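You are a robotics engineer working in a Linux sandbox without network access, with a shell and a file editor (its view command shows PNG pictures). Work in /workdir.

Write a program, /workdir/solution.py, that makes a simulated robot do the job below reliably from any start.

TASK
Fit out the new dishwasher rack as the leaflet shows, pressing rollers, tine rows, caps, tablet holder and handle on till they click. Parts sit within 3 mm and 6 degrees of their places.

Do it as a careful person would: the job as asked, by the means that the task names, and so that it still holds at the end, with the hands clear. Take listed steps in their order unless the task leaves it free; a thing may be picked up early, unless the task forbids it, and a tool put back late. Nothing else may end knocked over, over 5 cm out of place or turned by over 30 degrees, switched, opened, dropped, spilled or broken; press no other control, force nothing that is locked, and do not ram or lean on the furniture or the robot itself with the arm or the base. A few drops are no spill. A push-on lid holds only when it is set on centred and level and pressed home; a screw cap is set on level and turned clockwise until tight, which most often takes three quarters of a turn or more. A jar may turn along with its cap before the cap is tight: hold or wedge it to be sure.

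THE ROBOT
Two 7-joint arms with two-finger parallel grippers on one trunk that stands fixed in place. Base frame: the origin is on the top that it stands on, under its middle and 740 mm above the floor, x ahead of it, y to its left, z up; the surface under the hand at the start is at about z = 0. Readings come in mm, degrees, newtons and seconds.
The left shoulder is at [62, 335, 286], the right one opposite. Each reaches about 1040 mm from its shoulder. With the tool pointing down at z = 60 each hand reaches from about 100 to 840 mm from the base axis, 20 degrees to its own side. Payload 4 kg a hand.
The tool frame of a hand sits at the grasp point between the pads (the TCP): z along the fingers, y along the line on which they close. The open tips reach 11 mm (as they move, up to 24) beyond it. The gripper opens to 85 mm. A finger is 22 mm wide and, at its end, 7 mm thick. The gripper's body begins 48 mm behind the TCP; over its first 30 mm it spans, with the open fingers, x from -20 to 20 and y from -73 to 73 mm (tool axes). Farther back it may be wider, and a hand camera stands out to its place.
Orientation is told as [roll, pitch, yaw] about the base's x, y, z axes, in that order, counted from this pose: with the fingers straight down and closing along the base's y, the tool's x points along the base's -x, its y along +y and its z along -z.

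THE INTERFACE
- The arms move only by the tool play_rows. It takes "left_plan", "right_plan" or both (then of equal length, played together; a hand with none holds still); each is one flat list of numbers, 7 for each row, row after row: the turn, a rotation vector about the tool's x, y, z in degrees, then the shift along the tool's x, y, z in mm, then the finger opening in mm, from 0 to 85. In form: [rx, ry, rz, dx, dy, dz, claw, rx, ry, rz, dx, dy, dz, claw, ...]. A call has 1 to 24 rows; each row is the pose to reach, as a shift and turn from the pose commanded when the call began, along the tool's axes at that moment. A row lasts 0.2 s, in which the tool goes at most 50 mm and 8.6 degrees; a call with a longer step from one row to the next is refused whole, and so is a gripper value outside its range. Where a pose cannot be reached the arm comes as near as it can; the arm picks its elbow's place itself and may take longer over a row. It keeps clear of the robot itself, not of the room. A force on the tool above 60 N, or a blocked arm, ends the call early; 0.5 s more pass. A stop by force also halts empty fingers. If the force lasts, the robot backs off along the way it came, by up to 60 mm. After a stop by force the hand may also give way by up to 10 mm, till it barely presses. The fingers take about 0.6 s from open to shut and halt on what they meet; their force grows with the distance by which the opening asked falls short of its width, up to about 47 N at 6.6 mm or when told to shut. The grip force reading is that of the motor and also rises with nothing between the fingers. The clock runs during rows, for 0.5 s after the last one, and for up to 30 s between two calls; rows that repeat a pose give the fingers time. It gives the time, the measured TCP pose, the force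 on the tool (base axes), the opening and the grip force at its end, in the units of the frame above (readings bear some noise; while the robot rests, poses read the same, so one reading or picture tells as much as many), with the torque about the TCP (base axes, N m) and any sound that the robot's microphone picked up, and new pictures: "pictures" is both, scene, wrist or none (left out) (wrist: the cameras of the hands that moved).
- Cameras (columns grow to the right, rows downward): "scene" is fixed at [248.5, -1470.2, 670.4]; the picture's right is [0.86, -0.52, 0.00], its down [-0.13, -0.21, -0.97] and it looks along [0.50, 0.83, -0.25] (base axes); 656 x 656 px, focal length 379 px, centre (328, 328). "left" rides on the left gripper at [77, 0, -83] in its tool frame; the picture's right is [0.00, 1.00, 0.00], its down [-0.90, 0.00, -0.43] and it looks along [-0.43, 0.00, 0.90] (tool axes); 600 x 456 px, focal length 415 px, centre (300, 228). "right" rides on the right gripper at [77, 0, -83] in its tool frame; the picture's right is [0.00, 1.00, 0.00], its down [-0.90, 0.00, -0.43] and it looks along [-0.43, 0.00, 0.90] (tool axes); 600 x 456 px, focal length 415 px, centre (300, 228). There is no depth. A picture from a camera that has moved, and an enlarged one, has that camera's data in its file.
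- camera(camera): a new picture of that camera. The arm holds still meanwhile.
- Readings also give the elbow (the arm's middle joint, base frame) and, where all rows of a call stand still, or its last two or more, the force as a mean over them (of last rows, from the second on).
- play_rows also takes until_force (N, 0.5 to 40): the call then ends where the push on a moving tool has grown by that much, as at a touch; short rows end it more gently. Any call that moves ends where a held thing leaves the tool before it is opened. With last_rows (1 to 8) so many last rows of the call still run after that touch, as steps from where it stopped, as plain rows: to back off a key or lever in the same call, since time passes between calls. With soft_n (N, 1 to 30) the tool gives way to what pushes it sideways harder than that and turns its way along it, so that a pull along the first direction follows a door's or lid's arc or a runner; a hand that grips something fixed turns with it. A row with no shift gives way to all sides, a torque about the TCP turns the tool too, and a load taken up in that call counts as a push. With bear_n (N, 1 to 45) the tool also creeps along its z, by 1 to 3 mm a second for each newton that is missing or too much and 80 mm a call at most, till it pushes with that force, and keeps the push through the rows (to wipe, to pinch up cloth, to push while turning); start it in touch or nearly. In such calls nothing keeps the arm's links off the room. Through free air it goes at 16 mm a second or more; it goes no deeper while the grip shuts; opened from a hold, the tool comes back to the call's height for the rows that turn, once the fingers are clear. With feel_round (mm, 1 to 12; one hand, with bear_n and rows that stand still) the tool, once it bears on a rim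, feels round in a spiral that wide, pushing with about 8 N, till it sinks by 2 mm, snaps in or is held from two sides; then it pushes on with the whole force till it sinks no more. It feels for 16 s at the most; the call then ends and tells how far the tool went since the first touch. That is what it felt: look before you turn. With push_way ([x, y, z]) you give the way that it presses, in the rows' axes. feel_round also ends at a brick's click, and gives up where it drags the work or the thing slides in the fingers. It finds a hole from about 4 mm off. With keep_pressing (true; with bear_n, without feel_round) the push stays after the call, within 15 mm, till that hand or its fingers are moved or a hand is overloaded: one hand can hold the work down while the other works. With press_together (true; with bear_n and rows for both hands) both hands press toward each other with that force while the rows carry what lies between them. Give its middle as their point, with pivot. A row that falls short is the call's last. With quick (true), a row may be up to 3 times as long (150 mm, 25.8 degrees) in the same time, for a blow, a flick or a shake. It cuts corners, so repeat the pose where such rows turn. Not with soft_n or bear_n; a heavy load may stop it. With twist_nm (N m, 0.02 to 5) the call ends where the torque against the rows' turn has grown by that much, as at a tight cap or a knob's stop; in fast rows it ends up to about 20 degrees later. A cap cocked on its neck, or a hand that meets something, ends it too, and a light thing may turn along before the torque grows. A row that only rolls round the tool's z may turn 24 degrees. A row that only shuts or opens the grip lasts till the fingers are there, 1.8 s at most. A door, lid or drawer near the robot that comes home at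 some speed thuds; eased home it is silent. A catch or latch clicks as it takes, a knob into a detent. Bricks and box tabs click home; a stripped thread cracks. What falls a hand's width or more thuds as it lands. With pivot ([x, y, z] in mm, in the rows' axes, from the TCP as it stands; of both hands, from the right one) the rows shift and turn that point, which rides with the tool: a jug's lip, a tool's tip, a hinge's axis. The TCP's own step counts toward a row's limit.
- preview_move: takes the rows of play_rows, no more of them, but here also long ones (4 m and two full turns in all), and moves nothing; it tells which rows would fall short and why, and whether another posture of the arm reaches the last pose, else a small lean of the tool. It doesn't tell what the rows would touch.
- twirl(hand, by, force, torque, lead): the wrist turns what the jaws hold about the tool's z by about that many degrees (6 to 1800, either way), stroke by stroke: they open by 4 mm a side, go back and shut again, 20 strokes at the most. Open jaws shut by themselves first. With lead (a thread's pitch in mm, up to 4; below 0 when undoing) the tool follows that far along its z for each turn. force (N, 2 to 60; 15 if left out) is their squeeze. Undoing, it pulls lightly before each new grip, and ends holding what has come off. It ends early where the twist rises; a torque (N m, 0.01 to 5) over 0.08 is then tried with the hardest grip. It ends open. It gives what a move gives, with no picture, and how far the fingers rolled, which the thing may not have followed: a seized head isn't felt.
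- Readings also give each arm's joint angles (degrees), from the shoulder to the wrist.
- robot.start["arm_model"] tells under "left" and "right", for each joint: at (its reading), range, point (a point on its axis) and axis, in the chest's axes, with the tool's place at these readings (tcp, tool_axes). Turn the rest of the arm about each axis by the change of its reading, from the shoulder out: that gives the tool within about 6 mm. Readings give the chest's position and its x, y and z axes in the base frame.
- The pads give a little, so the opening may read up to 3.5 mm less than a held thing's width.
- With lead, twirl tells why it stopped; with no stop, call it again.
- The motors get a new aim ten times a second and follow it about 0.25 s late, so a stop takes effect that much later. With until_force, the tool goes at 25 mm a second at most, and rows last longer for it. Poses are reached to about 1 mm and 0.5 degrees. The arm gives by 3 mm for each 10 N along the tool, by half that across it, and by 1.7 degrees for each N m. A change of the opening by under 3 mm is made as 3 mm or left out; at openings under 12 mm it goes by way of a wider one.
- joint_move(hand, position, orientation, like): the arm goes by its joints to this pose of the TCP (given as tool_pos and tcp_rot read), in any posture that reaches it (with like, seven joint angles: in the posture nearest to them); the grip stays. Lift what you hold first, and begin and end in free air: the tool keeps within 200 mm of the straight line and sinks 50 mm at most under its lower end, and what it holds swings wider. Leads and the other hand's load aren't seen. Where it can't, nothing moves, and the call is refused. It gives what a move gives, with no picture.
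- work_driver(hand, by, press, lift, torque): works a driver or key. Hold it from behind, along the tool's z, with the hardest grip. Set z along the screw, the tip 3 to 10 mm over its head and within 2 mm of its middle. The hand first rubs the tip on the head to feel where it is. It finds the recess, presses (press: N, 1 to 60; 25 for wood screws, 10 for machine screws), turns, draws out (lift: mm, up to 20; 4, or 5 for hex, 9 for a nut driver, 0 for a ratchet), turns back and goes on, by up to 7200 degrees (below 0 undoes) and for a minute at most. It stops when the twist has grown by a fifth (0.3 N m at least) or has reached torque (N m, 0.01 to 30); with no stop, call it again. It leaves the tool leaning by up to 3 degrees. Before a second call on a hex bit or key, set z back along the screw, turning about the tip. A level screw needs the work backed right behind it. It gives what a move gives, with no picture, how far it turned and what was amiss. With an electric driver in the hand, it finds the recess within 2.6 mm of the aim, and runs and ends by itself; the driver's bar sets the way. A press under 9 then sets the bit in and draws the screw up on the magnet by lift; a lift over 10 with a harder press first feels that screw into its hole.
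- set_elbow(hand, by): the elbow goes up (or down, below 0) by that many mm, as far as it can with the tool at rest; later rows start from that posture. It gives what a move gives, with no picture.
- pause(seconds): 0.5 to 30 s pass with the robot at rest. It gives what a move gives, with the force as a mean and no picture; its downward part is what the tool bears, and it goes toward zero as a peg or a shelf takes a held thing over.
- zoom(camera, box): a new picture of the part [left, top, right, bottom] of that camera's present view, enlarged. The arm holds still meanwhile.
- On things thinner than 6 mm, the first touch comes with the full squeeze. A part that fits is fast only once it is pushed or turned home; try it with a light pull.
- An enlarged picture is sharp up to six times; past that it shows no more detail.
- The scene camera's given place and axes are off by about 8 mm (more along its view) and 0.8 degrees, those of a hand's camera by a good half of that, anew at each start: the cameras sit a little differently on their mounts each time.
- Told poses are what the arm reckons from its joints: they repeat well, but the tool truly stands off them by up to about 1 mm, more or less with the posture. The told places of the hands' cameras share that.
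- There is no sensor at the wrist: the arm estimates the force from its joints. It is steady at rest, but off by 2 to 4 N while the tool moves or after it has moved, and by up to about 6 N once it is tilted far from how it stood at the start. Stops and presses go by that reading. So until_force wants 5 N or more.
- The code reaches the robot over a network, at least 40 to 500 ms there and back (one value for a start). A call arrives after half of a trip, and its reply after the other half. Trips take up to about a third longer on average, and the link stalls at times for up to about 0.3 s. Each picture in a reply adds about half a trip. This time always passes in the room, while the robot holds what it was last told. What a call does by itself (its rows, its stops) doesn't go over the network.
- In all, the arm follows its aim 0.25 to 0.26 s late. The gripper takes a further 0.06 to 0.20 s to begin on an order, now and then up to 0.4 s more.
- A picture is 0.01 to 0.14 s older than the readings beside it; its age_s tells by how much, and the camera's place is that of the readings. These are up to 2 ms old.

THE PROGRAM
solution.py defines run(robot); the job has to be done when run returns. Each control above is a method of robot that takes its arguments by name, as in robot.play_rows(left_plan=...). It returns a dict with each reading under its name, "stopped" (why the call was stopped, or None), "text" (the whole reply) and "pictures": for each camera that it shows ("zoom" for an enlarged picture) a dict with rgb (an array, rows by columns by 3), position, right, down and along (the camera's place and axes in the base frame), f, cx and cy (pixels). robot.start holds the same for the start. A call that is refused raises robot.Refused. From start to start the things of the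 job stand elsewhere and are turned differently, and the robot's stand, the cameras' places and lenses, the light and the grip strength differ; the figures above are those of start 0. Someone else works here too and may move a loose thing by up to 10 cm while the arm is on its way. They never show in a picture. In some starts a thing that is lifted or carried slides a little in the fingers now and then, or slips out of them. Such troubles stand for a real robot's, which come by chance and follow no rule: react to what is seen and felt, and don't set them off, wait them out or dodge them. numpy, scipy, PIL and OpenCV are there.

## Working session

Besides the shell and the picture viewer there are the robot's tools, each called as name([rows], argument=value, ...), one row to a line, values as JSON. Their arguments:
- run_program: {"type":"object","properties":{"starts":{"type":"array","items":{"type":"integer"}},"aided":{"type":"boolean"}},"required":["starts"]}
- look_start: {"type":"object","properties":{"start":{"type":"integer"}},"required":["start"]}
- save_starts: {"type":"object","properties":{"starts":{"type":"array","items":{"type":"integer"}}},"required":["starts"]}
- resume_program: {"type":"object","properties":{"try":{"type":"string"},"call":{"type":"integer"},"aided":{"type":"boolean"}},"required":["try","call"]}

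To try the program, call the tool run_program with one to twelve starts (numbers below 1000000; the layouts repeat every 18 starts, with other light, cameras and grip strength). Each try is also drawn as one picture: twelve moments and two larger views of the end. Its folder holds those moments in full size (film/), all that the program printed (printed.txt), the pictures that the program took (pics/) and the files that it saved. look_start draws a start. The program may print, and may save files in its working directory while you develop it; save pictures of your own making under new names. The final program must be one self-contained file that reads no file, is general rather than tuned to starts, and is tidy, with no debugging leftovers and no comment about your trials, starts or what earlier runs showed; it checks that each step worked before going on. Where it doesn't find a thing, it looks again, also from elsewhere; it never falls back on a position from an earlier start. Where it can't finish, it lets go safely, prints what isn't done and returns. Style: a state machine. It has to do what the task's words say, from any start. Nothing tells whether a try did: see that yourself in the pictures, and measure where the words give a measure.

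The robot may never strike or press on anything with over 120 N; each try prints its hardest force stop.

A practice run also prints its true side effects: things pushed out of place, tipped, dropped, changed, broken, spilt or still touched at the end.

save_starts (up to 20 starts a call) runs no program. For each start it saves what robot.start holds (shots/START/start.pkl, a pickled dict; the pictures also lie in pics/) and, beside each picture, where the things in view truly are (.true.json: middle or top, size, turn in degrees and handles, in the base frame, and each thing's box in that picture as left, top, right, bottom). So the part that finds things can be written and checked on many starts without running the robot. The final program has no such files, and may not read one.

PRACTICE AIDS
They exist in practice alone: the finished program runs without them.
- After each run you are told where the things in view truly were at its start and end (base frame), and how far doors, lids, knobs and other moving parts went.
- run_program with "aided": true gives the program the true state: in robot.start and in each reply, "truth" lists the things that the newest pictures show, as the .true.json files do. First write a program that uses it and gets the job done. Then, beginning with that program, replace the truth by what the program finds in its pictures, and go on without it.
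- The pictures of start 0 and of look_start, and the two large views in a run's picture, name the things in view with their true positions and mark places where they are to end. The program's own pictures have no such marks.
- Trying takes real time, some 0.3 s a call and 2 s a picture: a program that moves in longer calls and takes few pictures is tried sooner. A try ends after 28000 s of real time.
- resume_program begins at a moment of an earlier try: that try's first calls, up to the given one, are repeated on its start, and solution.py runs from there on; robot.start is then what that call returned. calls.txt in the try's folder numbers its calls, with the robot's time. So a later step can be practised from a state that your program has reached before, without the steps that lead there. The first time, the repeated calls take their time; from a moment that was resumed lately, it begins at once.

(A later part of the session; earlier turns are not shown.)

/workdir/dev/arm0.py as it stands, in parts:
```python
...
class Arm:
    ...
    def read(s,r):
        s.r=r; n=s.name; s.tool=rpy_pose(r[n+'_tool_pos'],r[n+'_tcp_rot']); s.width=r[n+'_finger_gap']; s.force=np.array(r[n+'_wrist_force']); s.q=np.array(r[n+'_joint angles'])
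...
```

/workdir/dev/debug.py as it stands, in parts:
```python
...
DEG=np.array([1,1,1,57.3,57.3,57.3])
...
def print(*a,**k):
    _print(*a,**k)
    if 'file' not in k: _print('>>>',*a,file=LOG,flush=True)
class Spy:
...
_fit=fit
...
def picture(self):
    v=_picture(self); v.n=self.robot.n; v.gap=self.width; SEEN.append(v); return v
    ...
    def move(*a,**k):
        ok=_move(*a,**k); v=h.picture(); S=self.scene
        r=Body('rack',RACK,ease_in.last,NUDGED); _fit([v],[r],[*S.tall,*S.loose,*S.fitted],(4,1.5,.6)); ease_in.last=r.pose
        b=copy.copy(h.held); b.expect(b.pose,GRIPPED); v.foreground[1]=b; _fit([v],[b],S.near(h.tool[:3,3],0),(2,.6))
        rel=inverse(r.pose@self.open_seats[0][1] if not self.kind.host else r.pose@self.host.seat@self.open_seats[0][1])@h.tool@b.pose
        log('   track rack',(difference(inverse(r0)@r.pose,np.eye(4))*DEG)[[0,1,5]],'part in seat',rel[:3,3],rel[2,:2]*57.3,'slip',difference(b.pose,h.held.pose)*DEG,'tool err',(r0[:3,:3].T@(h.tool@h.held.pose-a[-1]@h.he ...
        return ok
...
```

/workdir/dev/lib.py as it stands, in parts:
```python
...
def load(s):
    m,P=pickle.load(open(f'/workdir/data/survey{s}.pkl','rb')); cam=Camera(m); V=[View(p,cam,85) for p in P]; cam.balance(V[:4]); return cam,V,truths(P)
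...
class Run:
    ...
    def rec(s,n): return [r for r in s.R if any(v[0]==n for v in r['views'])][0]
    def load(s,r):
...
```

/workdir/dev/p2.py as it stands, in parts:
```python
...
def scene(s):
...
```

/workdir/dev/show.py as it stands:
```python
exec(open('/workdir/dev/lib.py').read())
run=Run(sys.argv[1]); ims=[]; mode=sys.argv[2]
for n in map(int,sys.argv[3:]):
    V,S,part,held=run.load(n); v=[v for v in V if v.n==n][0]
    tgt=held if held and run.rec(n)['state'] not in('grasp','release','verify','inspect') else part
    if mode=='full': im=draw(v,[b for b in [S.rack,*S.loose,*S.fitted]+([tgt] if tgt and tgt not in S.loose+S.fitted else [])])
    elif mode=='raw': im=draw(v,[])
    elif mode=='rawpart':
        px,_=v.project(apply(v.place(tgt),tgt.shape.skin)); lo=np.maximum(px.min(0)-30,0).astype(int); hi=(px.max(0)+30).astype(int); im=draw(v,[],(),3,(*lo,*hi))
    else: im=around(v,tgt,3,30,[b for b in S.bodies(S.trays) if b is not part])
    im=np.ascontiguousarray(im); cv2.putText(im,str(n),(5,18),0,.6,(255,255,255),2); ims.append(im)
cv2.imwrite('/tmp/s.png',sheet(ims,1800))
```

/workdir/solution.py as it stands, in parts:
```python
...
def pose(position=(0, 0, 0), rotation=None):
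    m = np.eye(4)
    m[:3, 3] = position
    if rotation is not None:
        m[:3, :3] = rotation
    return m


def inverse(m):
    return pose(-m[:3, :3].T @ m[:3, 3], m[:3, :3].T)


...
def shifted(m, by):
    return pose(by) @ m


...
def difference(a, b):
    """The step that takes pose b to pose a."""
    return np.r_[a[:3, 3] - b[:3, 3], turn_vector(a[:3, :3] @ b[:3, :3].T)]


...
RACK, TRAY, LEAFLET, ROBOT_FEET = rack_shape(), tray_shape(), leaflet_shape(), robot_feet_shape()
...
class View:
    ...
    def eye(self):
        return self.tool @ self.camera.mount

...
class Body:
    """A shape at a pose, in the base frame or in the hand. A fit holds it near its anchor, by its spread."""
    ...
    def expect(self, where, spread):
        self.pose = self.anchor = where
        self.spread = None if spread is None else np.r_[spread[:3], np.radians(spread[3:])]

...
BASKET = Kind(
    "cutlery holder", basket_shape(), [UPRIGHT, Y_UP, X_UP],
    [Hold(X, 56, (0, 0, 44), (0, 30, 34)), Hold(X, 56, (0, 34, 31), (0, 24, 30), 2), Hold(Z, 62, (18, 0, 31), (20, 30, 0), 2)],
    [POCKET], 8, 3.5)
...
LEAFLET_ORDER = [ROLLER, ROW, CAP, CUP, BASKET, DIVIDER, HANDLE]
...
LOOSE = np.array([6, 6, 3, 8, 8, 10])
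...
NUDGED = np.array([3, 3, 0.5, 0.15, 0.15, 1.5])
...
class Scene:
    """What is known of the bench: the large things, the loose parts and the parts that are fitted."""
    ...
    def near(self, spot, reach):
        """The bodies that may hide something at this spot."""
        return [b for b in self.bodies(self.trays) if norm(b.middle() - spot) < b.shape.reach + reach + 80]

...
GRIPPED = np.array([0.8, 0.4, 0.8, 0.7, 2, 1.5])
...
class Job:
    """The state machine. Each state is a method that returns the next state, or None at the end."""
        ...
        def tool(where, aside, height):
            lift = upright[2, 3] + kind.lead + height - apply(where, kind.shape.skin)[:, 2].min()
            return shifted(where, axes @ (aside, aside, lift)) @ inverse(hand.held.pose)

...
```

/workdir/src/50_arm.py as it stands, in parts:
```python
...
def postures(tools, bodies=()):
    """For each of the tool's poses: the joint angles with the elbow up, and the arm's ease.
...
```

```bash
cd /workdir && cat src/60_planning.py; cat dev/lib.py | head -60
```

```text
# ---------------------------------------------------------------- planning a part's way

MOST_TILT, MOST_SLANT, ROOMY = 70.0, 40.0, 6.0
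ENTRY, HOVER = 25.0, 60.0
DETOUR, DEAD_END, WORST = 5.0, 15.0, 60.0


class Terrain:
    """The heights of the things round a spot, each widened by a margin.

    What lies under a thing counts as taken, so a pose that has room can be reached from straight above.
    """

    def __init__(self, bodies, centre, radius, cell, margin=0.0):
        self.corner, self.cell = np.array([centre[0] - radius, centre[1] - radius, 0], np.float32), cell
        heights = np.zeros((round(2 * radius / cell),) * 2, np.float32)
        hulls = np.vstack([apply(body.pose, body.shape.blocks) for body in bodies])
        for hull in hulls[np.argsort(hulls[..., 2].max(1))]:
            corners = np.round((hull - self.corner)[:, 1::-1] / cell * 16).astype(np.int32)
            cv2.fillConvexPoly(heights, cv2.convexHull(corners), float(hull[:, 2].max()), cv2.LINE_8, 4)
        self.heights = cv2.dilate(heights, disc(margin / cell))

    def look_up(self, grid, points):
        index = ((points - self.corner) / self.cell + 0.5).astype(np.int32)
        return grid[tuple(np.clip(index[..., k], 0, n - 1) for k, n in enumerate(grid.shape))]

    def above(self, points):
        return points[..., 2] - self.look_up(self.heights, points)

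    def beside(self, level):
        """For each cell, the distance to the nearest thing that rises above a level and above the trays' floors."""
        free = (self.heights <= max(level, TRAY_FLOOR + 1)).astype(np.uint8)
        return cv2.distanceTransform(free, cv2.DIST_L2, cv2.DIST_MASK_PRECISE) * self.cell

    def distances(self):
        squares, layers = [], []
        for level in np.arange(0, min(self.heights.max(), 150) + ROOMY + 2, self.cell):
            squares = [np.minimum(self.beside(level), ROOMY) ** 2, *squares[:int(ROOMY / self.cell)]]
            layers.append(np.sqrt(np.min([s + (k * self.cell) ** 2 for k, s in enumerate(squares)], 0)).astype(np.float16))
        return np.stack(layers, -1)

    def room(self, points):
        return self.look_up(self.distances, points)


def bench_terrain(bodies, margin):
    return Terrain(bodies, BENCH_AXES @ (650, 0, 0), 750, 4.0, margin)


def way_out(tool):
    """The direction in which the open fingers leave a part: upward, along the pads."""
    return unit(Z - tool[2, 1] * tool[:3, 1])


class Site:
    """The surroundings of a spot, and the room that the hand has there."""

    def __init__(self, bodies, spot):
        self.bodies, self.fine, self.coarse = bodies, Terrain(bodies, spot, 140, 1.0), bench_terrain(bodies, 10)

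    def tip_height(self, tools, gap):
        return self.fine.above(placed(tools, finger_corners(gap, 4))).min(1)

    def finger_room(self, tools, gap, count=None):
        points, slack = finger_points(gap)
        return (self.fine.room(placed(tools, points[:count])) - slack[:count]).min(1)

    def tightness(self, tools, shut, gap):
        """The cost of what the arm and the hand lack in room at these poses; infinite where they don't fit."""
        tests = [
            (lambda t: np.minimum(self.tip_height(t, shut), self.tip_height(t, gap)), 1.0, 2.5, 1.0),
            (lambda t: self.finger_room(t, gap, 150), 0.9, 0.9, 0.0),
            (lambda t: np.minimum(postures(t, self.bodies)[1], postures(pose(HOVER * Z) @ t)[1]), 3.0, 20.0, 0.08),
            (lambda t: self.coarse.above(placed(t, PALM_POINTS)).min(1), 4.0, 14.0, 0.12),
            (lambda t: self.finger_room(t, gap), 0.9, 4.5, 0.8)]
        cost, left = np.zeros(len(tools)), np.arange(len(tools))
        for measure, least, ample, weight in tests:
            if len(left):
                found = np.concatenate([measure(tools[left[k:k + 500]]) for k in range(0, len(left), 500)])
                cost[left] += np.where(found < least, np.inf, weight * np.maximum(ample - found, 0))
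                left = left[found >= least]
        return cost

    def opening(self, where, grip, hold, shape):
        """The opening that leaves the fingers most play on their way in and out, or None if none is free."""
        tool = where @ grip
        offsets = [k * way_out(tool) for k in (0, 3, 6, 10, 15, 20, ENTRY)]
        tools = np.array([shifted(tool, by) for by in offsets + [offsets[-1] + k * Z for k in (10, 20, 30)]])
        options = []
        for gap in {min(hold.gap + extra, int(OPEN)) for extra in range(0, 13, 2)}:
            own = shape.room(placed(inverse(where) @ tools, finger_points(gap)[0]), ROOMY).min()
            if self.tip_height(tool[None], gap)[0] > 0.9:
                options.append((min(own + 0.6, self.finger_room(tools, gap).min()), -gap))
        room, gap = max(options, default=(0, 0))
        return -gap if room > 0.45 else None


class Station:
    """The poses at a site in any of which a part may be taken up or set down, and what a grip costs there.

    On a seat the tool should stand more upright, and fingers without play would pull the part off again as they leave.
    """

    def __init__(self, site, poses, extra=0.0, is_seat=False):
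        self.site, self.poses, self.is_seat = site, np.array(poses), is_seat
        self.extra = (np.zeros(len(poses)) + extra).astype(np.float32)

    def leanings(self, grips):
        """For each pose and grip, the cost of the tool's tilt and of the slant of the line on which it closes."""
        up = self.poses[:, 2, :3].astype(np.float32)
        tilt = np.degrees(np.arccos(np.clip(-up @ grips[:, :3, 2].T.astype(np.float32), -1, 1)))
        slant = np.degrees(np.arcsin(np.clip(np.abs(up @ grips[:, :3, 1].T.astype(np.float32)), 0, 1)))
        cost = (1.5 if self.is_seat else 0.8) * (tilt / 45) ** 2 + 0.12 * slant + self.extra[:, None]
        cost += 0.4 * (np.maximum(tilt - 61, 0) + np.maximum(slant - 26, 0))
        return np.where((tilt < MOST_TILT) & (slant < MOST_SLANT), cost, np.inf)

    def costs(self, grips, hold, budget):
        """For each grip of a hold, its least cost here within its budget, and the number of the pose that has it."""
        cost = self.leanings(grips) + (2 * DEAD_END if self.is_seat and not hold.has_play else 0)
        cost[cost > budget] = np.inf
        i, j = np.nonzero(np.isfinite(cost))
        cost[i, j] += self.site.tightness(self.poses[i] @ grips[j], hold.shut, hold.gap)
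        return cost.min(0), cost.argmin(0)


class Plan:
    """How a part gets from where it is to its next place: the grip, and the pose and the opening at both ends."""

    def __init__(self, cost, hold, grip, start, end, gaps):
        self.cost, self.hold, self.grip, self.start, self.end = cost, hold, grip, start, end
        (self.start_gap, self.end_gap), self.is_seating = gaps, False


def best_plan(kind, start, end, worst, shunned=()):
    """The cheapest plan from one station to another, or None; grips near those that are shunned cost more."""
    grips, own, holds = kind.grips
    own = own + sum(3.5 * (np.abs(grips - grip)[:, :3] < [0.25, 0.25, 0.25, 5]).all((1, 2)) for grip in shunned)
    least = np.zeros((2, len(grips)))
    for k in range(0, len(grips), 2000):
        least[:, k:k + 2000] = [station.leanings(grips[k:k + 2000]).min(0) for station in (start, end)]
    bound = own + least.sum(0)
    order, best = np.argsort(bound), None
    for k in range(0, np.isfinite(bound).sum(), 120):
        batch = order[k:k + 120][bound[order[k:k + 120]] < worst - 0.3]
        options = []
        for number in set(holds[batch]):
            chosen = batch[holds[batch] == number]
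            taking, first = start.costs(grips[chosen], kind.holds[number], worst - own[chosen] - least[1, chosen])
            setting, last = end.costs(grips[chosen], kind.holds[number], worst - own[chosen] - taking)
            options += zip(own[chosen] + taking + setting, chosen, first, last)
        for cost, index, first, last in sorted(options)[:8]:
            if cost < worst:
                hold, grip, poses = kind.holds[holds[index]], grips[index], (start.poses[first], end.poses[last])
                gaps = [station.site.opening(where, grip, hold, kind.shape) for station, where in zip((start, end), poses)]
                if all(gaps):
                    best, worst = Plan(cost, hold, grip, *poses, gaps), cost
    return best


def free_spots(scene, part, most):
    """Spots with room round them where a part can be set down, within easy reach and far from each other."""
    terrain = bench_terrain(scene.bodies([part]), 0)
    cells = np.argwhere(np.ones_like(terrain.heights, bool)[::3, ::3]) * 3
    spots = terrain.corner + np.column_stack([cells * terrain.cell, terrain.heights[tuple(cells.T)]])
    on_map = (spots @ BENCH_AXES)[:, :2]
    edge = np.minimum(on_map - BENCH_LOW, BENCH_HIGH - 210 - on_map).min(1)
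    low, high, tall = (terrain.look_up(terrain.beside(level), spots) - part.shape.reach for level in (0, TRAY_RIM + 1, 100))
    span = np.linalg.norm(spots[:, :2] - SHOULDER[:2], axis=1)
    score = (np.minimum(low, 25) + 0.5 * np.minimum(high, 90) + 0.3 * np.minimum(tall, 220) + 0.5 * np.minimum(edge, 130)
             - 0.2 * np.maximum(np.abs(span - 490) - 60, 0) - 0.02 * np.linalg.norm(spots - part.middle(), axis=1)
             + 15 * (spots[:, 2] > 0))
    score[(low < 20 - 0.6 * part.shape.reach) | (edge < part.shape.reach + 40)] = -np.inf
    chosen = []
    while len(chosen) < most and np.isfinite(score.max()):
        chosen.append(spots[score.argmax()])
        score[np.linalg.norm(spots - chosen[-1], axis=1) < 110] = -np.inf
    return chosen


def resting_station(site, kind, rest, spot, yaws, extras=0.0):
    """A station with a part at rest on a spot at any of the yaws, each of which may cost something extra."""
    spins = kind.spins if abs(rest[2, 2]) < 0.9 else [np.eye(4)]
    poses = np.array([kind.resting(rest, yaw, spot) for yaw in yaws])
    extras = np.where(site.fine.room(placed(poses, kind.shape.skin)).min(1) < ROOMY, np.inf, extras)
    return Station(site, [where @ spin for where in poses for spin in spins], extra=np.repeat(extras, len(spins)))


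def plan_rest(kind, start, home, site, spot, number, worst, shunned):
    """A plan to set a part down in one of its rests, turned so that it can be taken on from there."""
    rest, yaws = kind.rests[number], range(0, 360, 30 if number else 15)
    plan = best_plan(kind, start, resting_station(site, kind, rest, spot, yaws), worst, shunned)
    if not plan or number == 0:
        return plan
    onward = [home, resting_station(site, kind, kind.rests[number - 1], spot, range(0, 360, 30), DETOUR)]
    extras = []
    for yaw in yaws:
        stop = resting_station(site, kind, rest, spot, [yaw])
        plans = [best_plan(kind, stop, station, DEAD_END) for station in onward]
        extras.append(min([p.cost for p in plans if p], default=DEAD_END + 0.02 * norm(spot - SHOULDER)))
    return best_plan(kind, start, resting_station(site, kind, rest, spot, yaws, extras), worst, shunned)


def plan_onward(scene, part, hold, grip, seat=None):
    """A plan for a part that is held already: to its seat if one is given and can be reached, else to a free spot."""
    kind, bodies = part.kind, scene.bodies()
    stations = [] if seat is None else [Station(Site(bodies, seat[:3, 3]), seat @ kind.spins, is_seat=True)]
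    for spot in free_spots(scene, part, 3):
        site = Site(bodies, spot)
        stations += [resting_station(site, kind, rest, spot, range(0, 360, 15), DETOUR * (number + 2))
                     for number, rest in enumerate(kind.rests)]
    options = [(*station.costs(grip[None], hold, np.inf), station) for station in stations]
    (cost,), (index,), station = min(options, key=lambda option: option[0][0], default=([np.inf], [0], None))
    if not np.isfinite(cost):
        return None
    gap = station.site.opening(station.poses[index], grip, hold, kind.shape) or hold.gap
    plan = Plan(cost, hold, grip, None, station.poses[index], (gap, gap))
    plan.is_seating = station.is_seat
    return plan


def plan_move(scene, part, seat, shunned=(), ignored=()):
    """The next move of a part: to its seat if that is easy, else to a free spot from where it will be easier."""
    kind, bodies = part.kind, scene.bodies([part, *ignored])
    start = Station(Site(bodies, part.middle()), part.pose @ kind.spins)
    home = Station(Site(bodies, seat[:3, 3]), seat @ kind.spins, is_seat=True)
    best = best_plan(kind, start, home, WORST, shunned)
    if best:
        best.is_seating = True
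    sites = [(spot, Site(bodies, spot)) for spot in free_spots(scene, part, 3)]
    for number in range(kind.nearest_rest(part.pose)[0] + 1):
        for spot, site in sites:
            budget = (best.cost if best else WORST) - DETOUR
            plan = budget > 2 and plan_rest(kind, start, home, site, spot, number, budget, shunned)
            if plan:
                best, plan.cost = plan, plan.cost + DETOUR
    return best


def plan_touch(scene, part, spot, gap, most_tilt, joints):
    """The tool's pose at which the fingertips rest on a spot on top of a part, and whether the hand has room there."""
    tools = []
    for yaw, tilt in itertools.product(range(0, 360, 15), range(-most_tilt, most_tilt + 1, 8)):
        axes = turn(Z, yaw) @ turn(Y, tilt) @ POINTING_DOWN
        tools.append(pose(spot - axes @ (-np.sign(tilt) * (PAD_WIDTH / 2 - 2), 0, finger_tip(gap)), axes))
    tools = np.array(tools)
    cost = Site([*scene.bodies([part]), part], spot).tightness(pose(6 * Z) @ tools, gap, gap)
    best = (np.minimum(cost, 99) + 40 * (1 + tools[:, 2, 2]) + 0.005 * np.abs(postures(tools)[0] - joints).max(1)).argmin()
    return tools[best], np.isfinite(cost[best])


def plan_drag(scene, part):
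    """The spot on top of a part by which it can be dragged, and the shift that takes it to where it has more room."""
    skin, middle = part.skin(), part.middle()
    terrain = Terrain(scene.bodies([part]), middle, 140, 1.0)
    free = np.minimum(terrain.beside(skin[:, 2].min() + 2), 30)

    def gain(shift):
        rooms = [terrain.look_up(free, skin + share * shift) for share in (0.25, 0.5, 0.75, 1)]
        return rooms[-1].mean() - 100 * sum((room < 1).mean() for room in rooms) - 0.1 * norm(middle + shift - SHOULDER)

    shifts = [turn(Z, yaw) @ X * length for yaw in range(0, 360, 15) for length in (15, 35)]
    return skin[(skin[:, 2] - 0.7 * np.linalg.norm((skin - middle)[:, :2], axis=1)).argmax()], max(shifts, key=gain)
import glob as _g
for f in sorted(_g.glob('/workdir/src/*.py'))+['/workdir/dev/util.py']: exec(compile(open(f).read(),f,'exec'))
def truths(P):
    T={}
    for p in P:
        for t in p['truth'] or []:
            if not any(n==t['name'] and norm(np.subtract(c,t['centre']))<6 for n,c in T): T[t['name'],tuple(t['centre'])]=t
    return list(T.values())
def load(s):
    m,P=pickle.load(open(f'/workdir/data/survey{s}.pkl','rb')); cam=Camera(m); V=[View(p,cam,85) for p in P]; cam.balance(V[:4]); return cam,V,truths(P)
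DEG=np.array([1,1,1,57.3,57.3,57.3])
def loadbig(s):
    cam,V,T=load(s); m,tools,r,tr,lf=pickle.load(open(f'/workdir/data/big{s}.pkl','rb')); cam.mount=m
    for v,t in zip(V,tools): v.tool=t
    return cam,V,T,Body('rack',RACK,r,STANDING),[Body('tray',TRAY,p,STANDING) for p in tr],Body('leaflet',LEAFLET,lf,STANDING)
KINDS={k.name:k for k in LEAFLET_ORDER}
BIG={'rack':RACK,'tray':TRAY,'robot':ROBOT_FEET,'leaflet':LEAFLET}
def body(l):
    if l is None: return None
    n,p,h=l; k=KINDS.get(n); return Body(k or n,k.shape if k else BIG[n],p,LOOSE,h)
class Run:
    def __init__(s,name):
        s.dir=sorted(_g.glob(f'/workdir/runs/{name}*'))[-1]; s.R=pickle.load(open(s.dir+'/rec.pkl','rb'))
        s.files=sorted(_g.glob(s.dir+'/pics/*_left.png'),key=lambda f:int(f.split('/')[-1].split('_')[0]))[1:]
        ns=[int(l.split('#')[1].split()[0]) for l in open(s.dir+'/log.txt') if l.strip().endswith('camera')]
        s.file=dict(zip(ns,s.files[-len(ns):]))
    def rec(s,n): return [r for r in s.R if any(v[0]==n for v in r['views'])][0]
    def load(s,r):
        if isinstance(r,int): r=s.rec(r)
        c=Camera(r['cam'][0]); c.mount,c.lens,c.cast=r['cam'][1:]
        V=[]
        for n,gap,tool in r['views']:
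            f=s.file[n]; j=json.load(open(f[:-3]+'json')); j['rgb']=cv2.imread(f)[...,::-1]
            v=View(j,c,gap); v.tool=tool; v.n=n; v.gap=gap; V.append(v)
        big=[body(b) for b in r['big']]; S=Scene(big[0],[b for b in big if b.kind=='tray'],big[-1]); S.loose=[body(b) for b in r['loose']]; S.fitted=[body(b) for b in r['fitted']]
        for b in S.fitted: b.seat=inverse(S.rack.pose)@b.pose
        part=body(r['part'])
        for b in S.loose+S.fitted:
            if part and b.kind is part.kind and np.allclose(b.pose,part.pose): part=b
        return V,S,part,body(r['held'])
```

```bash
cd /workdir && cat > dev/j5.py <<'E'
import pickle,json
exec(open('dev/lib.py').read())
np.set_printoptions(precision=1,suppress=True,linewidth=200)
for s in (102,101,103,62):
    R=pickle.load(open(f'runs/038_start{s}/rec.pkl','rb'))
    for r in R:
        if r['state']=='ease_in':
            print(s)
            for n,g,t in r['views']:
                j,e=postures(t[None]); print('  ',n,j[0],e, t[:3,3])
E
python3 dev/j5.py; ls runs/038_start102/pics | head -5; cat $(ls runs/038_start102/pics/*.json | sed -n 20p)
```

```text
102
   82 [ -5.7  34.    0.  104.7   7.6  48.3 -25.4] [62.7] [462.  400.7  92.7]
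   84 [ -5.6  33.9   0.  104.8   7.5  48.2 -25.5] [62.8] [461.7 399.8  92.7]
   86 [ -5.6  34.    0.  104.8   7.5  48.2 -25.5] [62.8] [461.7 399.8  92.6]
   88 [ -5.7  35.2   0.  104.4   7.5  47.9 -25.4] [63.1] [461.8 400.6  84.3]
   90 [ -5.   35.4   0.  104.1   8.1  47.8 -26.2] [63.2] [466.4 397.9  84.6]
   92 [-10.4  31.6   0.  112.3   0.2  35.9 -15.2] [75.1] [459.9 404.5  80.7]
   94 [-10.8  31.3   0.  113.1  -0.3  34.9 -14.7] [76.1] [458.6 405.   80.5]
   96 [-10.7  31.4   0.  113.2  -0.3  34.6 -14.8] [76.2] [458.9 404.2  79. ]
   98 [-10.6  31.4   0.  113.2  -0.2  34.6 -15. ] [76.3] [459.1 404.1  79. ]
102
   143 [ -5.4  34.3   0.  103.7   7.1  49.  -26.3] [62.] [466.9 397.7  93.6]
   145 [ -5.4  34.3   0.  103.7   7.1  49.  -26.3] [62.] [467.  397.7  93.8]
   147 [ -5.5  34.4   0.  103.7   7.1  48.8 -26.3] [62.2] [466.9 397.9  92.7]
   149 [ -5.5  35.1   0.  104.2   7.3  47.7 -26.5] [63.3] [466.  398.1  85.7]
   151 [ -5.4  35.8   0.  102.7   6.6  48.7 -26.1] [62.3] [472.9 395.5  85.6]
   153 [-10.3  31.8   0.  112.3  -0.5  35.3 -16.4] [75.7] [463.5 401.9  79.2]
   155 [-10.6  31.9   0.  112.4  -1.   35.3 -15.3] [75.7] [462.  402.5  78.3]
   157 [-10.5  32.4   0.  112.2  -0.5  35.  -15.7] [76.] [463.3 403.1  75.6]
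101
   53 [ -1.8  32.5   0.  106.4   2.8  49.9 127.6] [34.4] [445.3 353.6  98.1]
   55 [ -1.7  32.4   0.  106.5   2.8  49.8 127.6] [34.4] [445.  352.9  98.2]
   57 [ -1.7  32.6   0.  106.4   2.7  49.7 127.6] [34.4] [445.5 353.   97.4]
   59 [ -2.1  33.5   0.  106.6   2.2  48.7 128.3] [33.7] [446.1 353.1  89.6]
   61 [ -2.   33.7   0.  106.3   2.5  48.4 127.5] [34.5] [450.1 353.9  88.7]
   63 [ -3.6  29.    0.  117.1   0.8  33.5 130.6] [31.4] [440.8 356.   83.3]
   65 [ -3.5  28.9   0.  117.6   0.8  33.  130.4] [31.6] [438.8 355.6  82.4]
   67 [ -3.4  29.    0.  117.5   0.9  33.  130.3] [31.7] [438.9 355.4  82. ]
   69 [ -3.4  29.2   0.  117.8   1.1  32.3 130.1] [31.9] [439.2 355.6  79.9]
103
   51 [  -7.5   36.5    0.    98.8   12.8   41.9 -137.2] [24.8] [539.9 439.2  95.1]
   53 [  -7.5   36.5    0.    99.    12.8   41.8 -137.8] [24.2] [538.9 439.2  94. ]
   55 [  -7.4   36.4    0.    99.1   12.8   41.8 -137.4] [24.6] [538.7 437.9  94.7]
   57 [  -7.4   37.5    0.    98.9   13.    41.3 -138. ] [24.] [539.3 439.   86.4]
   59 [  -6.8   37.5    0.    98.8   13.    41.5 -138.6] [23.4] [540.  434.   86.8]
   61 [ -13.5   39.9    0.    94.4   -0.6   45.7 -121.5] [40.5] [542.1 443.2  79.5]
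   63 [ -13.3   40.1    0.    93.8    0.3   46.4 -122.3] [39.7] [542.6 444.9  79.9]
   65 [ -13.4   40.5    0.    94.     0.1   45.6 -122.1] [39.9] [542.7 445.3  75.4]
62
   51 [ -1.9  33.3   0.  106.4   5.2  48.4 -36.1] [62.6] [451.1 363.9  92.3]
   53 [ -1.7  33.3   0.  106.2   5.2  48.5 -36.2] [62.5] [452.1 362.9  92.4]
   55 [ -1.3  33.2   0.  106.5   5.9  48.3 -36.7] [62.7] [450.9 362.8  92.3]
   57 [ -1.6  34.2   0.  106.5   5.6  47.6 -36.6] [63.4] [451.  363.   84.7]
   59 [ -1.5  34.7   0.  105.4   5.5  48.2 -36.5] [62.8] [456.5 362.5  84.7]
   61 [ -5.7  30.2   0.  116.3  -0.7  32.9 -27.9] [68.3] [447.1 366.8  77.9]
   63 [ -5.7  30.4   0.  116.   -0.6  33.5 -28. ] [69.] [446.2 366.9  77.4]
   65 [ -5.4  31.    0.  116.   -0.   33.1 -28.8] [69.] [446.2 366.5  73.6]
000_left.json
000_left.png
000_right.json
000_right.png
000_scene.json
{"position": [527.7, 438.1, 254.2], "right": [0.4285, -0.9035, 0.0018], "down": [-0.8146, -0.3854, 0.4334], "along": [-0.3909, -0.1872, -0.9012], "f": 415.2, "cx": 300.0, "cy": 228.0, "age_s": 0.039}
```

```bash
cd /workdir && sed -n 1,45p src/20_models.py; sed -n 119,135p src/20_models.py; python3 dev/show.py 038_start102 raw 88 90 149 151
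```

```text
# ---------------------------------------------------------------- what the things look like

ROLLER_PEGS = [(x, y, 10) for x in (-152, 152) for y in (-66, 66)]
ROW_PLACES = [(-45, y, 10) for y in (-66, -22, 22, 66)]
PRONG_TOPS = [(-122 + 34 * k, 104, 88) for k in range(6)]
CUP_PEG, POCKET, HANDLE_PLACE = (92, -62, 10), (92, 36, 10), (0, -105, 52)
TRAY_SIZE, TRAY_FLOOR, TRAY_RIM, TRAY_WALL = np.array([248.0, 308.0]), 4.0, 12.7, 4.0
LEAFLET_SIZE, LEAFLET_LEAN = (410.0, 294.0), 26.0
BENCH_AXES = turn(Z, 45)
ALONG, ACROSS = BENCH_AXES[:, 0], BENCH_AXES[:, 1]
BENCH_LOW, BENCH_HIGH, BACK_WALL = np.array([0.0, -350.0]), np.array([1300.0, 330.0]), 430.0


def rack_shape():
    s = Shape("grey", 4.0)
    for x in (-107, 17):
        s.box((x, 0, 4.9), (13.7, 208, 9.8))
        for _, y, z in ROW_PLACES:
            s.post((x, y, z), 4, 9, 1)
    for x, y, z in ROLLER_PEGS:
        inner, outer = (126, 160) if x > 0 else (-113.8, -160)
        s.box(((inner + outer) / 2, y, 5), (abs(outer - inner), 14, 10))
        s.post((x, y, z), 4, 10, 1)
    s.box((93, 0, 5), (66, 208, 10))
    s.post(CUP_PEG, 5, 8, 1)
    s.box((0, -105, 48), (90, 14, 8))
    for side in (-1, 1):
        s.box((POCKET[0] + side * 30.85, POCKET[1], 14), (3.2, 108.4, 8))
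        s.box((POCKET[0], POCKET[1] + side * 52.6, 14), (58.5, 3.2, 8))
        s.post(np.add(HANDLE_PLACE, side * 34 * X), 4, 9, 1)
        s.rod((-126, side * 104, 48), (126, side * 104, 48), 2.1)
        s.rod((side * 132, -98, 48), (side * 132, 98, 48), 2.1)
    for x, y, z in PRONG_TOPS:
        s.post((x, y, 48), 3, z - 48, 0.8)
    for y in (-88, -44, 0, 44, 88):
        s.rod((-122, y, 5.6), (60, y, 5.6), 1.7)
    for x in (-77.6, -44.6, -11.6, 45.2):
        s.rod((x, -96, 5.6), (x, 96, 5.6), 1.7)
    blocks = copy.deepcopy(s)
    for side in (-1, 1):
        blocks.box((0, side * 101, 25), (266, 10, 50))
        blocks.box((side * 128.5, 0, 25), (11, 210, 50))
    return s.finish(blocks)
def basket_shape():
    s = Shape("blue", 3.0)
    s.box((0, 0, 31), (56, 100, 62), 1.3, corner=4)
    s.mark((0, 0, 62), Z, 26.5, True)
    s.mark((0, 0, 0), -Z, 26.5, False)
    shell = Shape("blue", 12.0)
    shell.box((0, 0, 2), (56, 100, 4))
    for side in (-1, 1):
        s.add_edge((side * 25, 0, 62) + spaced(-44, 44, 3)[:, None] * Y, Y, Z, Z)
        s.add_edge((0, side * 47, 62) + spaced(-22, 22, 3)[:, None] * X, X, Z, Z)
        shell.box((side * 26.5, 0, 31), (3, 100, 62))
        shell.box((0, side * 48.5, 31), (56, 3, 62))
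    return s.finish(shell=shell)


def divider_shape():
    s = Shape("yellow", 3.0)
```

View /tmp/s.png

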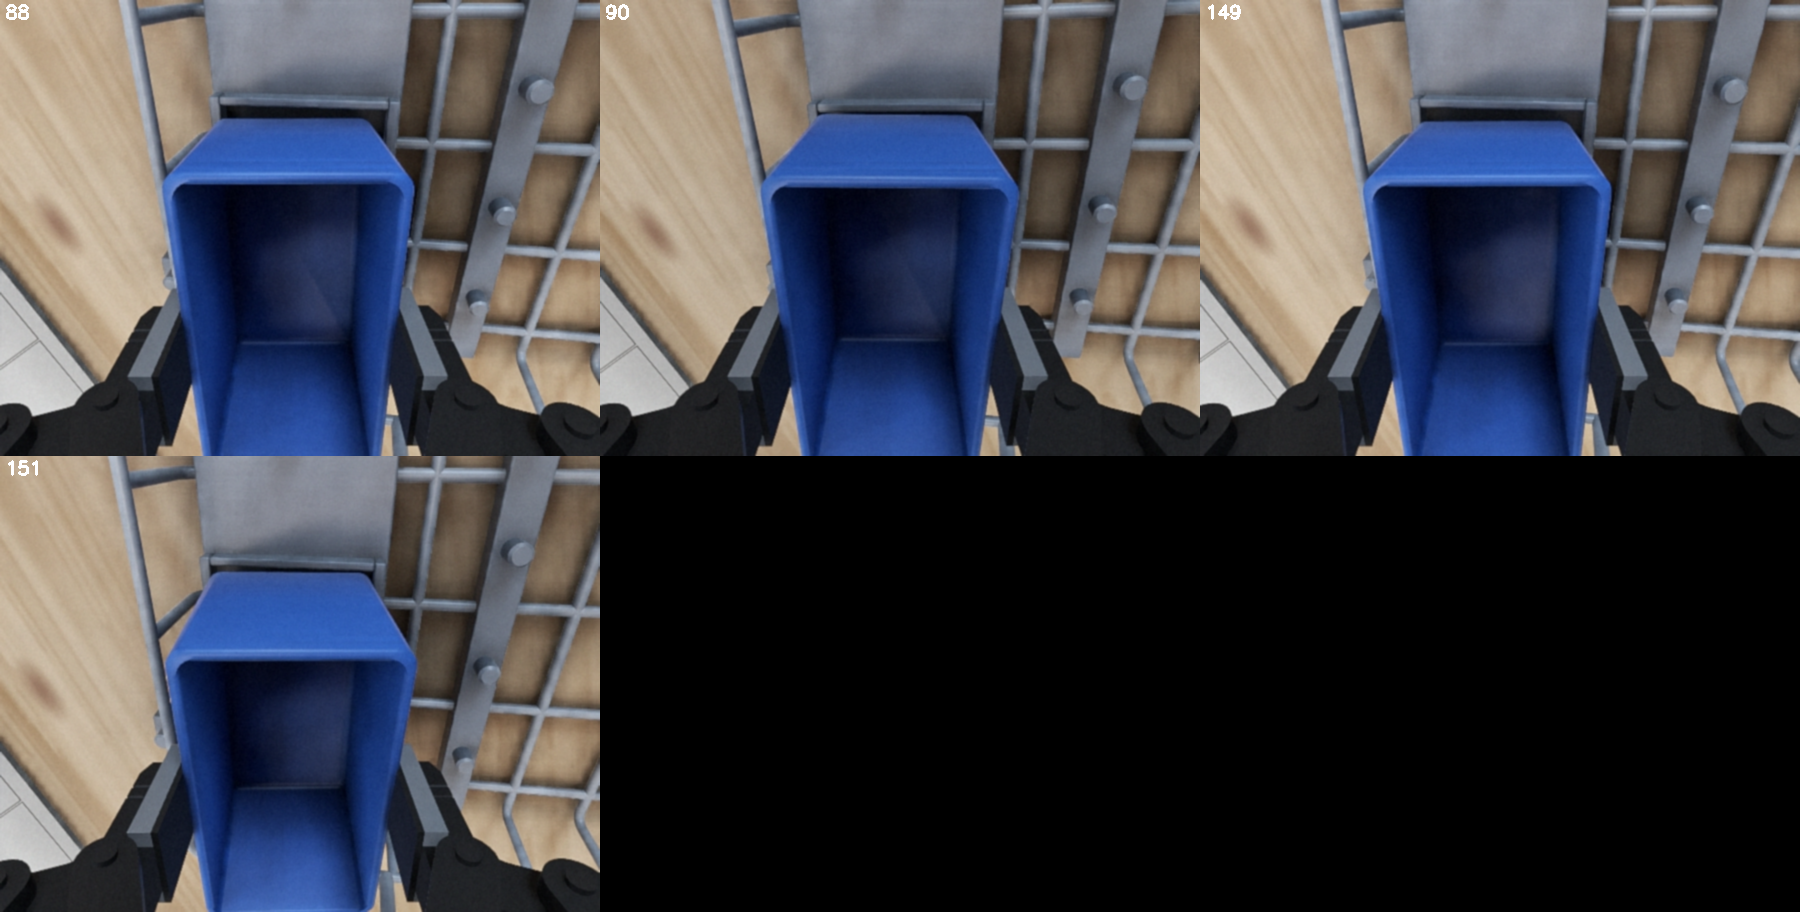

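```bash
cd /workdir && ls runs | tail -30; ls runs/036_start102 runs/036_start101; cat runs/036_start102/printed.txt | tail -30; cat runs/036_start101/printed.txt | tail -14
```

```text
033_start58
034_start36
034_start39
034_start43
034_start45
034_start52
034_start60
034_start61
034_start62
035_start36
035_start52
035_start61
035_start62
036_start100
036_start101
036_start102
036_start103
036_start104
036_start105
036_start106
036_start107
036_start108
036_start109
036_start110
036_start111
037_start105
038_start101
038_start102
038_start103
038_start62
runs/036_start101:
calls.txt
film.png
printed.txt
solution.py

runs/036_start102:
calls.txt
film.png
printed.txt
solution.py
fitted a roller clip
roller clip: it has moved
roller clip: it is not where it was seen
fitted a roller clip
fitted a roller clip
roller clip: it slid in the fingers
fitted a roller clip
fitted a tine row
fitted a tine row
fitted a tine row
fitted a tine row
fitted a prong cap
fitted a prong cap
fitted a prong cap
fitted a prong cap
fitted a prong cap
fitted a prong cap
fitted a tablet holder
cutlery holder: it did not go on its seat
cutlery holder: the rack was not where it had been
cutlery holder: it did not go on its seat
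cutlery holder: the rack was not where it had been
cutlery holder: it did not go on its seat
cutlery holder: the rack was not where it had been
fitted a cutlery holder
fitted a cutlery divider
fitted a handle
the rack is fitted out
fitted a prong cap
fitted a prong cap
fitted a prong cap
fitted a prong cap
fitted a prong cap
fitted a prong cap
fitted a tablet holder
cutlery holder: it did not go on its seat
cutlery holder: it slid in the fingers
cutlery holder: the rack was not where it had been
fitted a cutlery holder
fitted a cutlery divider
fitted a handle
the rack is fitted out
```

```bash
cd /workdir && ls dev; grep -l "resume\|rec.pkl" dev/*; cat src/40_scene.py
```

```text
arm0.py
base.py
c1.py
c2.py
c3.py
d1.py
d2.py
d3.py
d4.py
debug.py
e1.py
e2.py
e3.py
f1.py
f2.py
f3.py
f4.py
g1.py
h1.py
h2.py
h3.py
h4.py
h5.py
hs.py
i1.py
j5.py
k1.py
l1.py
l2.py
l3.py
l4.py
lg.sh
lib.py
p1.py
p2.py
p3.py
r1.py
shapefit.py
shapes_p.py
show.py
snaps.py
solution_036.py
sub.py
sum.sh
t1.py
t2.py
t3.py
t4.py
util.py
v1.py
w1.py
w2.py
w3.py
w4.py
w5.py
w6.py
w7.py
w8.py
why.py
x1.py
x2.py
x3.py
x4.py
x5.py
dev/d4.py
dev/debug.py
dev/j5.py
dev/lib.py


# ---------------------------------------------------------------- keeping track of the parts

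LOOSE = np.array([6, 6, 3, 8, 8, 10])
AT_REST = np.array([3, 3, 0.2, 0.1, 0.1, 5])
NUDGED = np.array([3, 3, 0.5, 0.15, 0.15, 1.5])
PLAY = np.array([1, 1, 0.1, 0.05, 0.05, 0.7])
SURE, LIKELY, FAINT, GONE = 0.66, 0.6, 0.45, 0.33
PLENTY, MOVED = 120, 115.0


class Scene:
    """What is known of the bench: the large things, the loose parts and the parts that are fitted."""

    def __init__(self, rack, trays, leaflet):
        self.rack, self.trays = rack, trays
        self.tall = [Body("robot", ROBOT_FEET, np.eye(4)), leaflet]
        self.loose, self.fitted, self.ruled_out = [], [], []

    def bodies(self, without=()):
        return [b for b in (self.rack, *self.trays, *self.tall, *self.loose, *self.fitted) if b not in without]

    def in_rack(self, spot, margins=(0, 0)):
        return bool((np.abs(apply(inverse(self.rack.pose), spot)[:2]) < np.add((126, 100), margins)).all())

    def is_in_the_way(self, part):
        """Whether a loose part lies on the rack or so near it that it may block a seat."""
        return self.in_rack(part.middle(), (60, 20))

    def floor(self, spot):
        """The height of the surface on which something at this spot would rest."""
        if self.in_rack(spot):
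            return 9.0
        inside = [(np.abs(apply(inverse(tray.pose), spot)[:2]) < TRAY_SIZE / 2).all() for tray in self.trays]
        return TRAY_FLOOR if any(inside) else 0.0

    def near(self, spot, reach):
        """The bodies that may hide something at this spot."""
        return [b for b in self.bodies(self.trays) if norm(b.middle() - spot) < b.shape.reach + reach + 80]

    def showing(self, part, views):
        """Those of the views that show most of a part."""
        return [view for view in views if view.shows(part, self.near(part.middle(), 0)) > 0.7]

    def refit(self, part, views, reaches, without=None):
        others = [other for other in self.near(part.middle(), part.shape.reach) if other is not without]
        views = [view for view in views if view.inside(view.project(part.middle())[0], -60)]
        part.support = part.creases = part.seen = 0
        if views:
            fit(views, [part], others, reaches)

    def evidence(self, kind, view):
        """How well each pixel suits a kind's colour. The rack would pass for white, so on it only what is paler counts."""
        suits = view.suits(kind.shape.colour)
        bare = view.covered([self.rack]) & ~view.covered(self.fitted + view.foreground) & (view.suits("grey") > 0.5)
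        if kind is ROW and bare.any():
            paleness = np.log(view.rgb + 8) @ np.array([4, 0, -3], np.float32)
            paler = suits * ramp(paleness - np.median(paleness[bare]), 0.15, 0.4)
            return np.where(view.covered([self.rack], 3), cv2.morphologyEx(paler, cv2.MORPH_OPEN, disc(2)), suits)
        return suits

    def guesses(self, kind, view, evidence, box):
        """The resting poses whose silhouettes match the evidence within a box of the picture best."""
        shape, centre = kind.shape, box[:2] + (box[2:] - 1) / 2
        spot = view.on_level(centre, shape.middle[2] * 0.7)
        cell = max(shape.reach / 45, 0.6) * view.f / view.project(spot)[1]
        half = int(1.15 * shape.reach / max(shape.reach / 45, 0.6)) + 9
        size = np.ceil(box[2:] / cell / 2).astype(int) + half
        warp = np.column_stack([np.eye(2) / cell, size - centre / cell])
        patch = cv2.warpAffine(cv2.GaussianBlur(evidence, (0, 0), 0.4 * cell), warp, tuple(2 * size + 1))
        peaks = []
        for rest in kind.rests:
            for yaw in kind.yaws(rest, 7.5 if shape.reach > 40 else 12):
                where = kind.resting(rest, yaw, spot * [1, 1, 0])
                middle = apply(where, shape.middle)
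                hulls = view.project(apply(where, shape.corners))[0] - view.project(middle)[0]
                stencil = silhouette(hulls / cell + half, (2 * half + 1,) * 2)
                _, best, _, at = cv2.minMaxLoc(match_outline(patch, stencil, 3.0))
                pixel = centre + (np.array(at) + half - size) * cell
                floor = self.floor(view.on_level(pixel, middle[2]))
                peaks.append((best, shifted(where, view.on_level(pixel, middle[2] + floor) - middle)))
        peaks.sort(key=lambda peak: -peak[0])
        chosen = []
        for score, where in peaks:
            alike = any(kind.same_turn(where, other) < 20 and apart(where, other)[0] < shape.reach / 2 for other in chosen)
            if len(chosen) < 4 and not alike and score > max(0.25, 0.75 * peaks[0][0]):
                chosen.append(where)
        return chosen

    def guesses_round(self, part, views):
        """Resting poses for whatever of a part's colour the views show about its place."""
        poses = []
        for view in views:
            alike = [other for other in self.loose + self.fitted if other.kind is part.kind]
            evidence = np.where(view.covered(alike + view.foreground, 2), np.float32(0.25), self.evidence(part.kind, view))
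            pixel, depth = view.project(part.middle())
            half = max(8, 0.45 * part.shape.reach) * view.f / depth
            poses += self.guesses(part.kind, view, evidence, np.r_[pixel - half, 2 * half, 2 * half])[:2]
        return poses

    def discover(self, kind, views):
        """Adds the parts of a kind that the views plainly show and that are not known yet; gives back doubtful finds."""
        doubtful = []
        for view in views:
            suits = self.evidence(kind, view)
            rows, columns = np.mgrid[:view.size[1], :view.size[0]]
            spots = view.on_level(np.dstack([columns, rows]), 10.0)
            pixel_area = (view.project(spots)[1] / view.f) ** 2
            known = [b for b in self.loose + self.fitted if b.kind is kind] + self.tall + view.foreground
            blind = view.covered(known, 1.5 + view.f / 300) | ~on_bench(spots)
            tried = np.zeros_like(blind)
            for _ in range(14):
                solid = ((suits > 0.5) & ~blind & ~tried).astype(np.uint8)
                count, labels, boxes, _ = cv2.connectedComponentsWithStats(cv2.morphologyEx(solid, cv2.MORPH_CLOSE, np.ones((3, 3))))
                areas = np.bincount(labels.ravel(), pixel_area.ravel(), count) / kind.area
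                areas[0] = 0
                areas[areas > 12] = 0
                if areas.max() < 0.3:
                    break
                blob = int(areas.argmax())
                evidence = np.where(blind, np.float32(0.25), suits)
                best = self.identify(kind, self.guesses(kind, view, evidence, boxes[blob, :4]), views)
                if best and best.support > SURE and self.showing(best, views) and not self.overlaps(best):
                    best.is_sure = True
                    self.loose.append(best)
                    blind |= view.covered([best], 1.5 + view.f / 300)
                else:
                    doubtful += [best] if best and best.support > FAINT else []
                    tried |= labels == blob
        return doubtful

    def identify(self, kind, poses, views, hint=np.zeros(3)):
        """The part, fitted from one of these poses or turned end for end, that suits the views best.

        The hint is the direction in which its top is thought to point.
        """
        def tried(where):
            part = Body(kind, kind.shape, where, LOOSE)
            self.refit(part, views, (5, 2.5, 1.2))
            likely = 0.1 * hint @ part.pose[:3, 2] if hint.any() else -kind.topples * (part.pose[2, 2] < -0.7)
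            return merit(part, views, self.near(part.middle(), 0)) + likely, part

        options = [tried(where) for where in poses]
        for _ in range(2):
            options += [tried(kind.end_for_end(part.pose)) for _, part in options[len(options) - len(poses):]]
        return max(options, key=lambda option: option[0], default=(0, None))[1]

    def level(self, part, views):
        """Refines a part's pose, and takes it to be at rest on the floor if the views bear that out."""
        part.expect(part.pose, LOOSE)
        self.refit(part, views, (1.2, 0.6))
        level = part.kind.nearest_rest(part.pose)[1]
        sink = apply(level, part.shape.skin)[:, 2].min() - self.floor(part.middle())
        if part.kind.same_turn(level, part.pose) < 10 and abs(sink) < 2.5:
            rested = Body(part.kind, part.shape, shifted(level, -sink * Z), AT_REST)
            self.refit(rested, views, (1.2, 0.6), part)
            if rested.support > part.support - (0.1 if sink < 0 else 0.04):
                part.pose, part.support = rested.pose, rested.support

    def overlaps(self, part):
        others = [other for other in self.near(part.middle(), 0) if other is not part and other.kind is not part.kind.host]
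        return any((other.distance(part.skin()) < -1.5).mean() > 0.1 for other in others)

    def missing(self, kind):
        return len(kind.seats) - sum(part.kind is kind for part in self.loose + self.fitted)

    def update(self, views, spared=None):
        """Refits the things that the views show, forgets parts that are gone, and looks for any that may have moved."""
        showing, unseen = [view for view in views if view.shows(self.rack, self.tall) > 0.35], []
        if showing:
            self.follow_rack(showing)
        for part in [part for part in self.loose if part is not spared]:
            showing = self.showing(part, views)
            if showing:
                part.expect(part.pose, LOOSE)
                self.refit(part, showing, (3, 1.2))
                if part.support < (GONE if part.is_sure else FAINT) or self.overlaps(part):
                    self.loose.remove(part)
                part.is_sure = part.support > (FAINT if part.is_sure else SURE)
            else:
                unseen.append(part)
        doubtful = [part for part in self.loose if not part.is_sure]
        self.loose = [part for part in self.loose if part.is_sure]
        for kind in LEAFLET_ORDER:
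            known, elsewhere = len(self.loose), [part for part in unseen if part.kind is kind]
            doubtful += self.discover(kind, views) if self.missing(kind) > 0 or elsewhere else []
            for new in sorted(self.loose[known:], key=lambda part: part.support):
                if self.missing(kind) < 0:
                    moved = [part for part in self.loose if part in elsewhere and norm(part.middle() - new.middle()) < MOVED]
                    self.loose.remove(min(moved, key=lambda part: norm(part.middle() - new.middle()), default=new))
        for part in sorted(doubtful, key=lambda part: -part.support):
            is_new = all(other.kind is not part.kind or norm(other.middle() - part.middle()) > 20 for other in self.ruled_out)
            if is_new and self.missing(part.kind) > 0 and not self.overlaps(part):
                self.loose.append(part)

    def follow_rack(self, views, reaches=(4, 1.5, 0.6), others=()):
        """Refits the rack, with the fitted parts on it. Its grid repeats, so after a jump its place is in doubt."""
        def tried(where, spread, reaches):
            rack = Body("rack", RACK, standing(where), spread)
            fit(views, [rack], [*self.tall, *self.loose, *self.fitted, *others], reaches)
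            return rack

        best = tried(self.rack.pose, NUDGED, reaches)
        if best.support < SURE and best.seen > PLENTY:
            steps = itertools.product((-18, 0, 18), (-18, 0, 18), [0], [0], [0], np.radians([-5, 0, 5]))
            farther = max((tried(nudged(self.rack.pose, np.array(step)), STANDING, (10, 4)) for step in steps),
                          key=lambda rack: rack.support * min(rack.seen, PLENTY))
            farther = tried(farther.pose, NUDGED, (4, 1.5, 0.6))
            best = farther if farther.support > max(best.support + 0.1, LIKELY) and farther.seen > PLENTY else best
        if best.support < FAINT and best.seen > PLENTY or apart(best.pose, self.rack.pose)[0] > 6:
            self.rack.is_sure = False
        if best.support > FAINT:
            self.move_rack(best.pose)

    def find_rack_again(self, views):
        """Finds the rack anywhere in the views, turned about as it was."""
        yaw = heading(self.rack.pose[:3, 0] @ BENCH_AXES)
        rack = find_rack(views, self.tall, yaw + np.arange(-40, 41, 4))
        if rack.support > GONE:
            self.move_rack(standing(rack.pose))
        self.rack.is_sure = True
        self.follow_rack(views)

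    def follow_part(self, part, views):
        """Refits a part that sits on the rack with some play."""
        part.expect(part.pose, PLAY)
        self.refit(part, views, (2, 0.6))
        if part.support > FAINT:
            part.seat = inverse(self.rack.pose) @ part.pose
        self.move_rack(self.rack.pose)

    def move_rack(self, where):
        self.rack.pose = where
        for part in self.fitted:
            part.pose = where @ part.seat
```

```bash
cd /workdir && cat > dev/resume.py <<'E'

KINDS={k.name:k for k in LEAFLET_ORDER}
BIG={'rack':RACK,'tray':TRAY,'robot':ROBOT_FEET,'leaflet':LEAFLET}
def body(l):
    if l is None: return None
    n,p,h=l; k=KINDS.get(n); b=Body(k or n,k.shape if k else BIG[n],p,GRIPPED if h else LOOSE,h); b.is_sure=True; return b
def restore(robot,name,n):
    robot=Spy(robot); pic=robot.camera(camera='left'); robot.start=dict(robot.start); robot.start['pictures']=pic['pictures']
    r=[r for r in pickle.load(open(f'/workdir/runs/{name}/rec.pkl','rb')) if r['n']<=n][-1]
    job=Job(robot); JOB.append(job); h=job.hand; c=h.camera; c.told,c.mount,c.lens,c.cast=r['cam']
    big=[body(b) for b in r['big']]; S=Scene(big[0],[b for b in big if b.kind=='tray'],big[-1]); S.loose=[body(b) for b in r['loose']]; S.fitted=[body(b) for b in r['fitted']]
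    for b in S.fitted: b.seat=inverse(S.rack.pose)@b.pose
    job.scene=h.scene=S; h.held=body(r['held']); job.part=body(r['part']); return job
def tracker(job):
    h=job.hand; S=job.scene; r0=S.rack.pose.copy(); last=[r0]
    def track(what=''):
        v=h.picture()
        r=Body('rack',RACK,last[0],NUDGED); _fit([v],[r],[*S.tall,*S.loose,*S.fitted],(4,1.5,.6)); last[0]=r.pose
        b=copy.copy(h.held); b.expect(b.pose,GRIPPED); v.foreground[1]=b; _fit([v],[b],S.near(h.tool[:3,3],0),(2,.6))
        rel=inverse(r.pose@job.open_seats[0][1])@h.tool@b.pose; rel0=inverse(r0@job.open_seats[0][1])@h.tool@h.held.pose
        print(what,'rack',(difference(inverse(r0)@r.pose,np.eye(4))*DEG)[[0,1,5]],'in seat',rel[:3,3],rel[2,:2]*57.3,'slip',difference(b.pose,h.held.pose)*DEG,'by tool',rel0[:3,3],rel0[2,:2]*57.3,'F',r0[:3,:3].T@h.force,h.width)
    return track
E
cat > dev/y1.py <<'E'
def run(robot):
    job=restore(robot,'038_start102',80); h=job.hand; h.gap=52; job.open_seats=[s for s in job.open_seats if s[0] is BASKET]
    track=tracker(job); track('0'); A=job.scene.rack.pose[:3,:3]; t0=h.tool.copy()
    for k in range(1,6):
        h.move(shifted(t0,A@(-.8*k,-.8*k,0)),step=1.5); track(k)
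E
cat src/*.py dev/debug.py dev/resume.py dev/y1.py > solution.py
```

```text
(no output)
```

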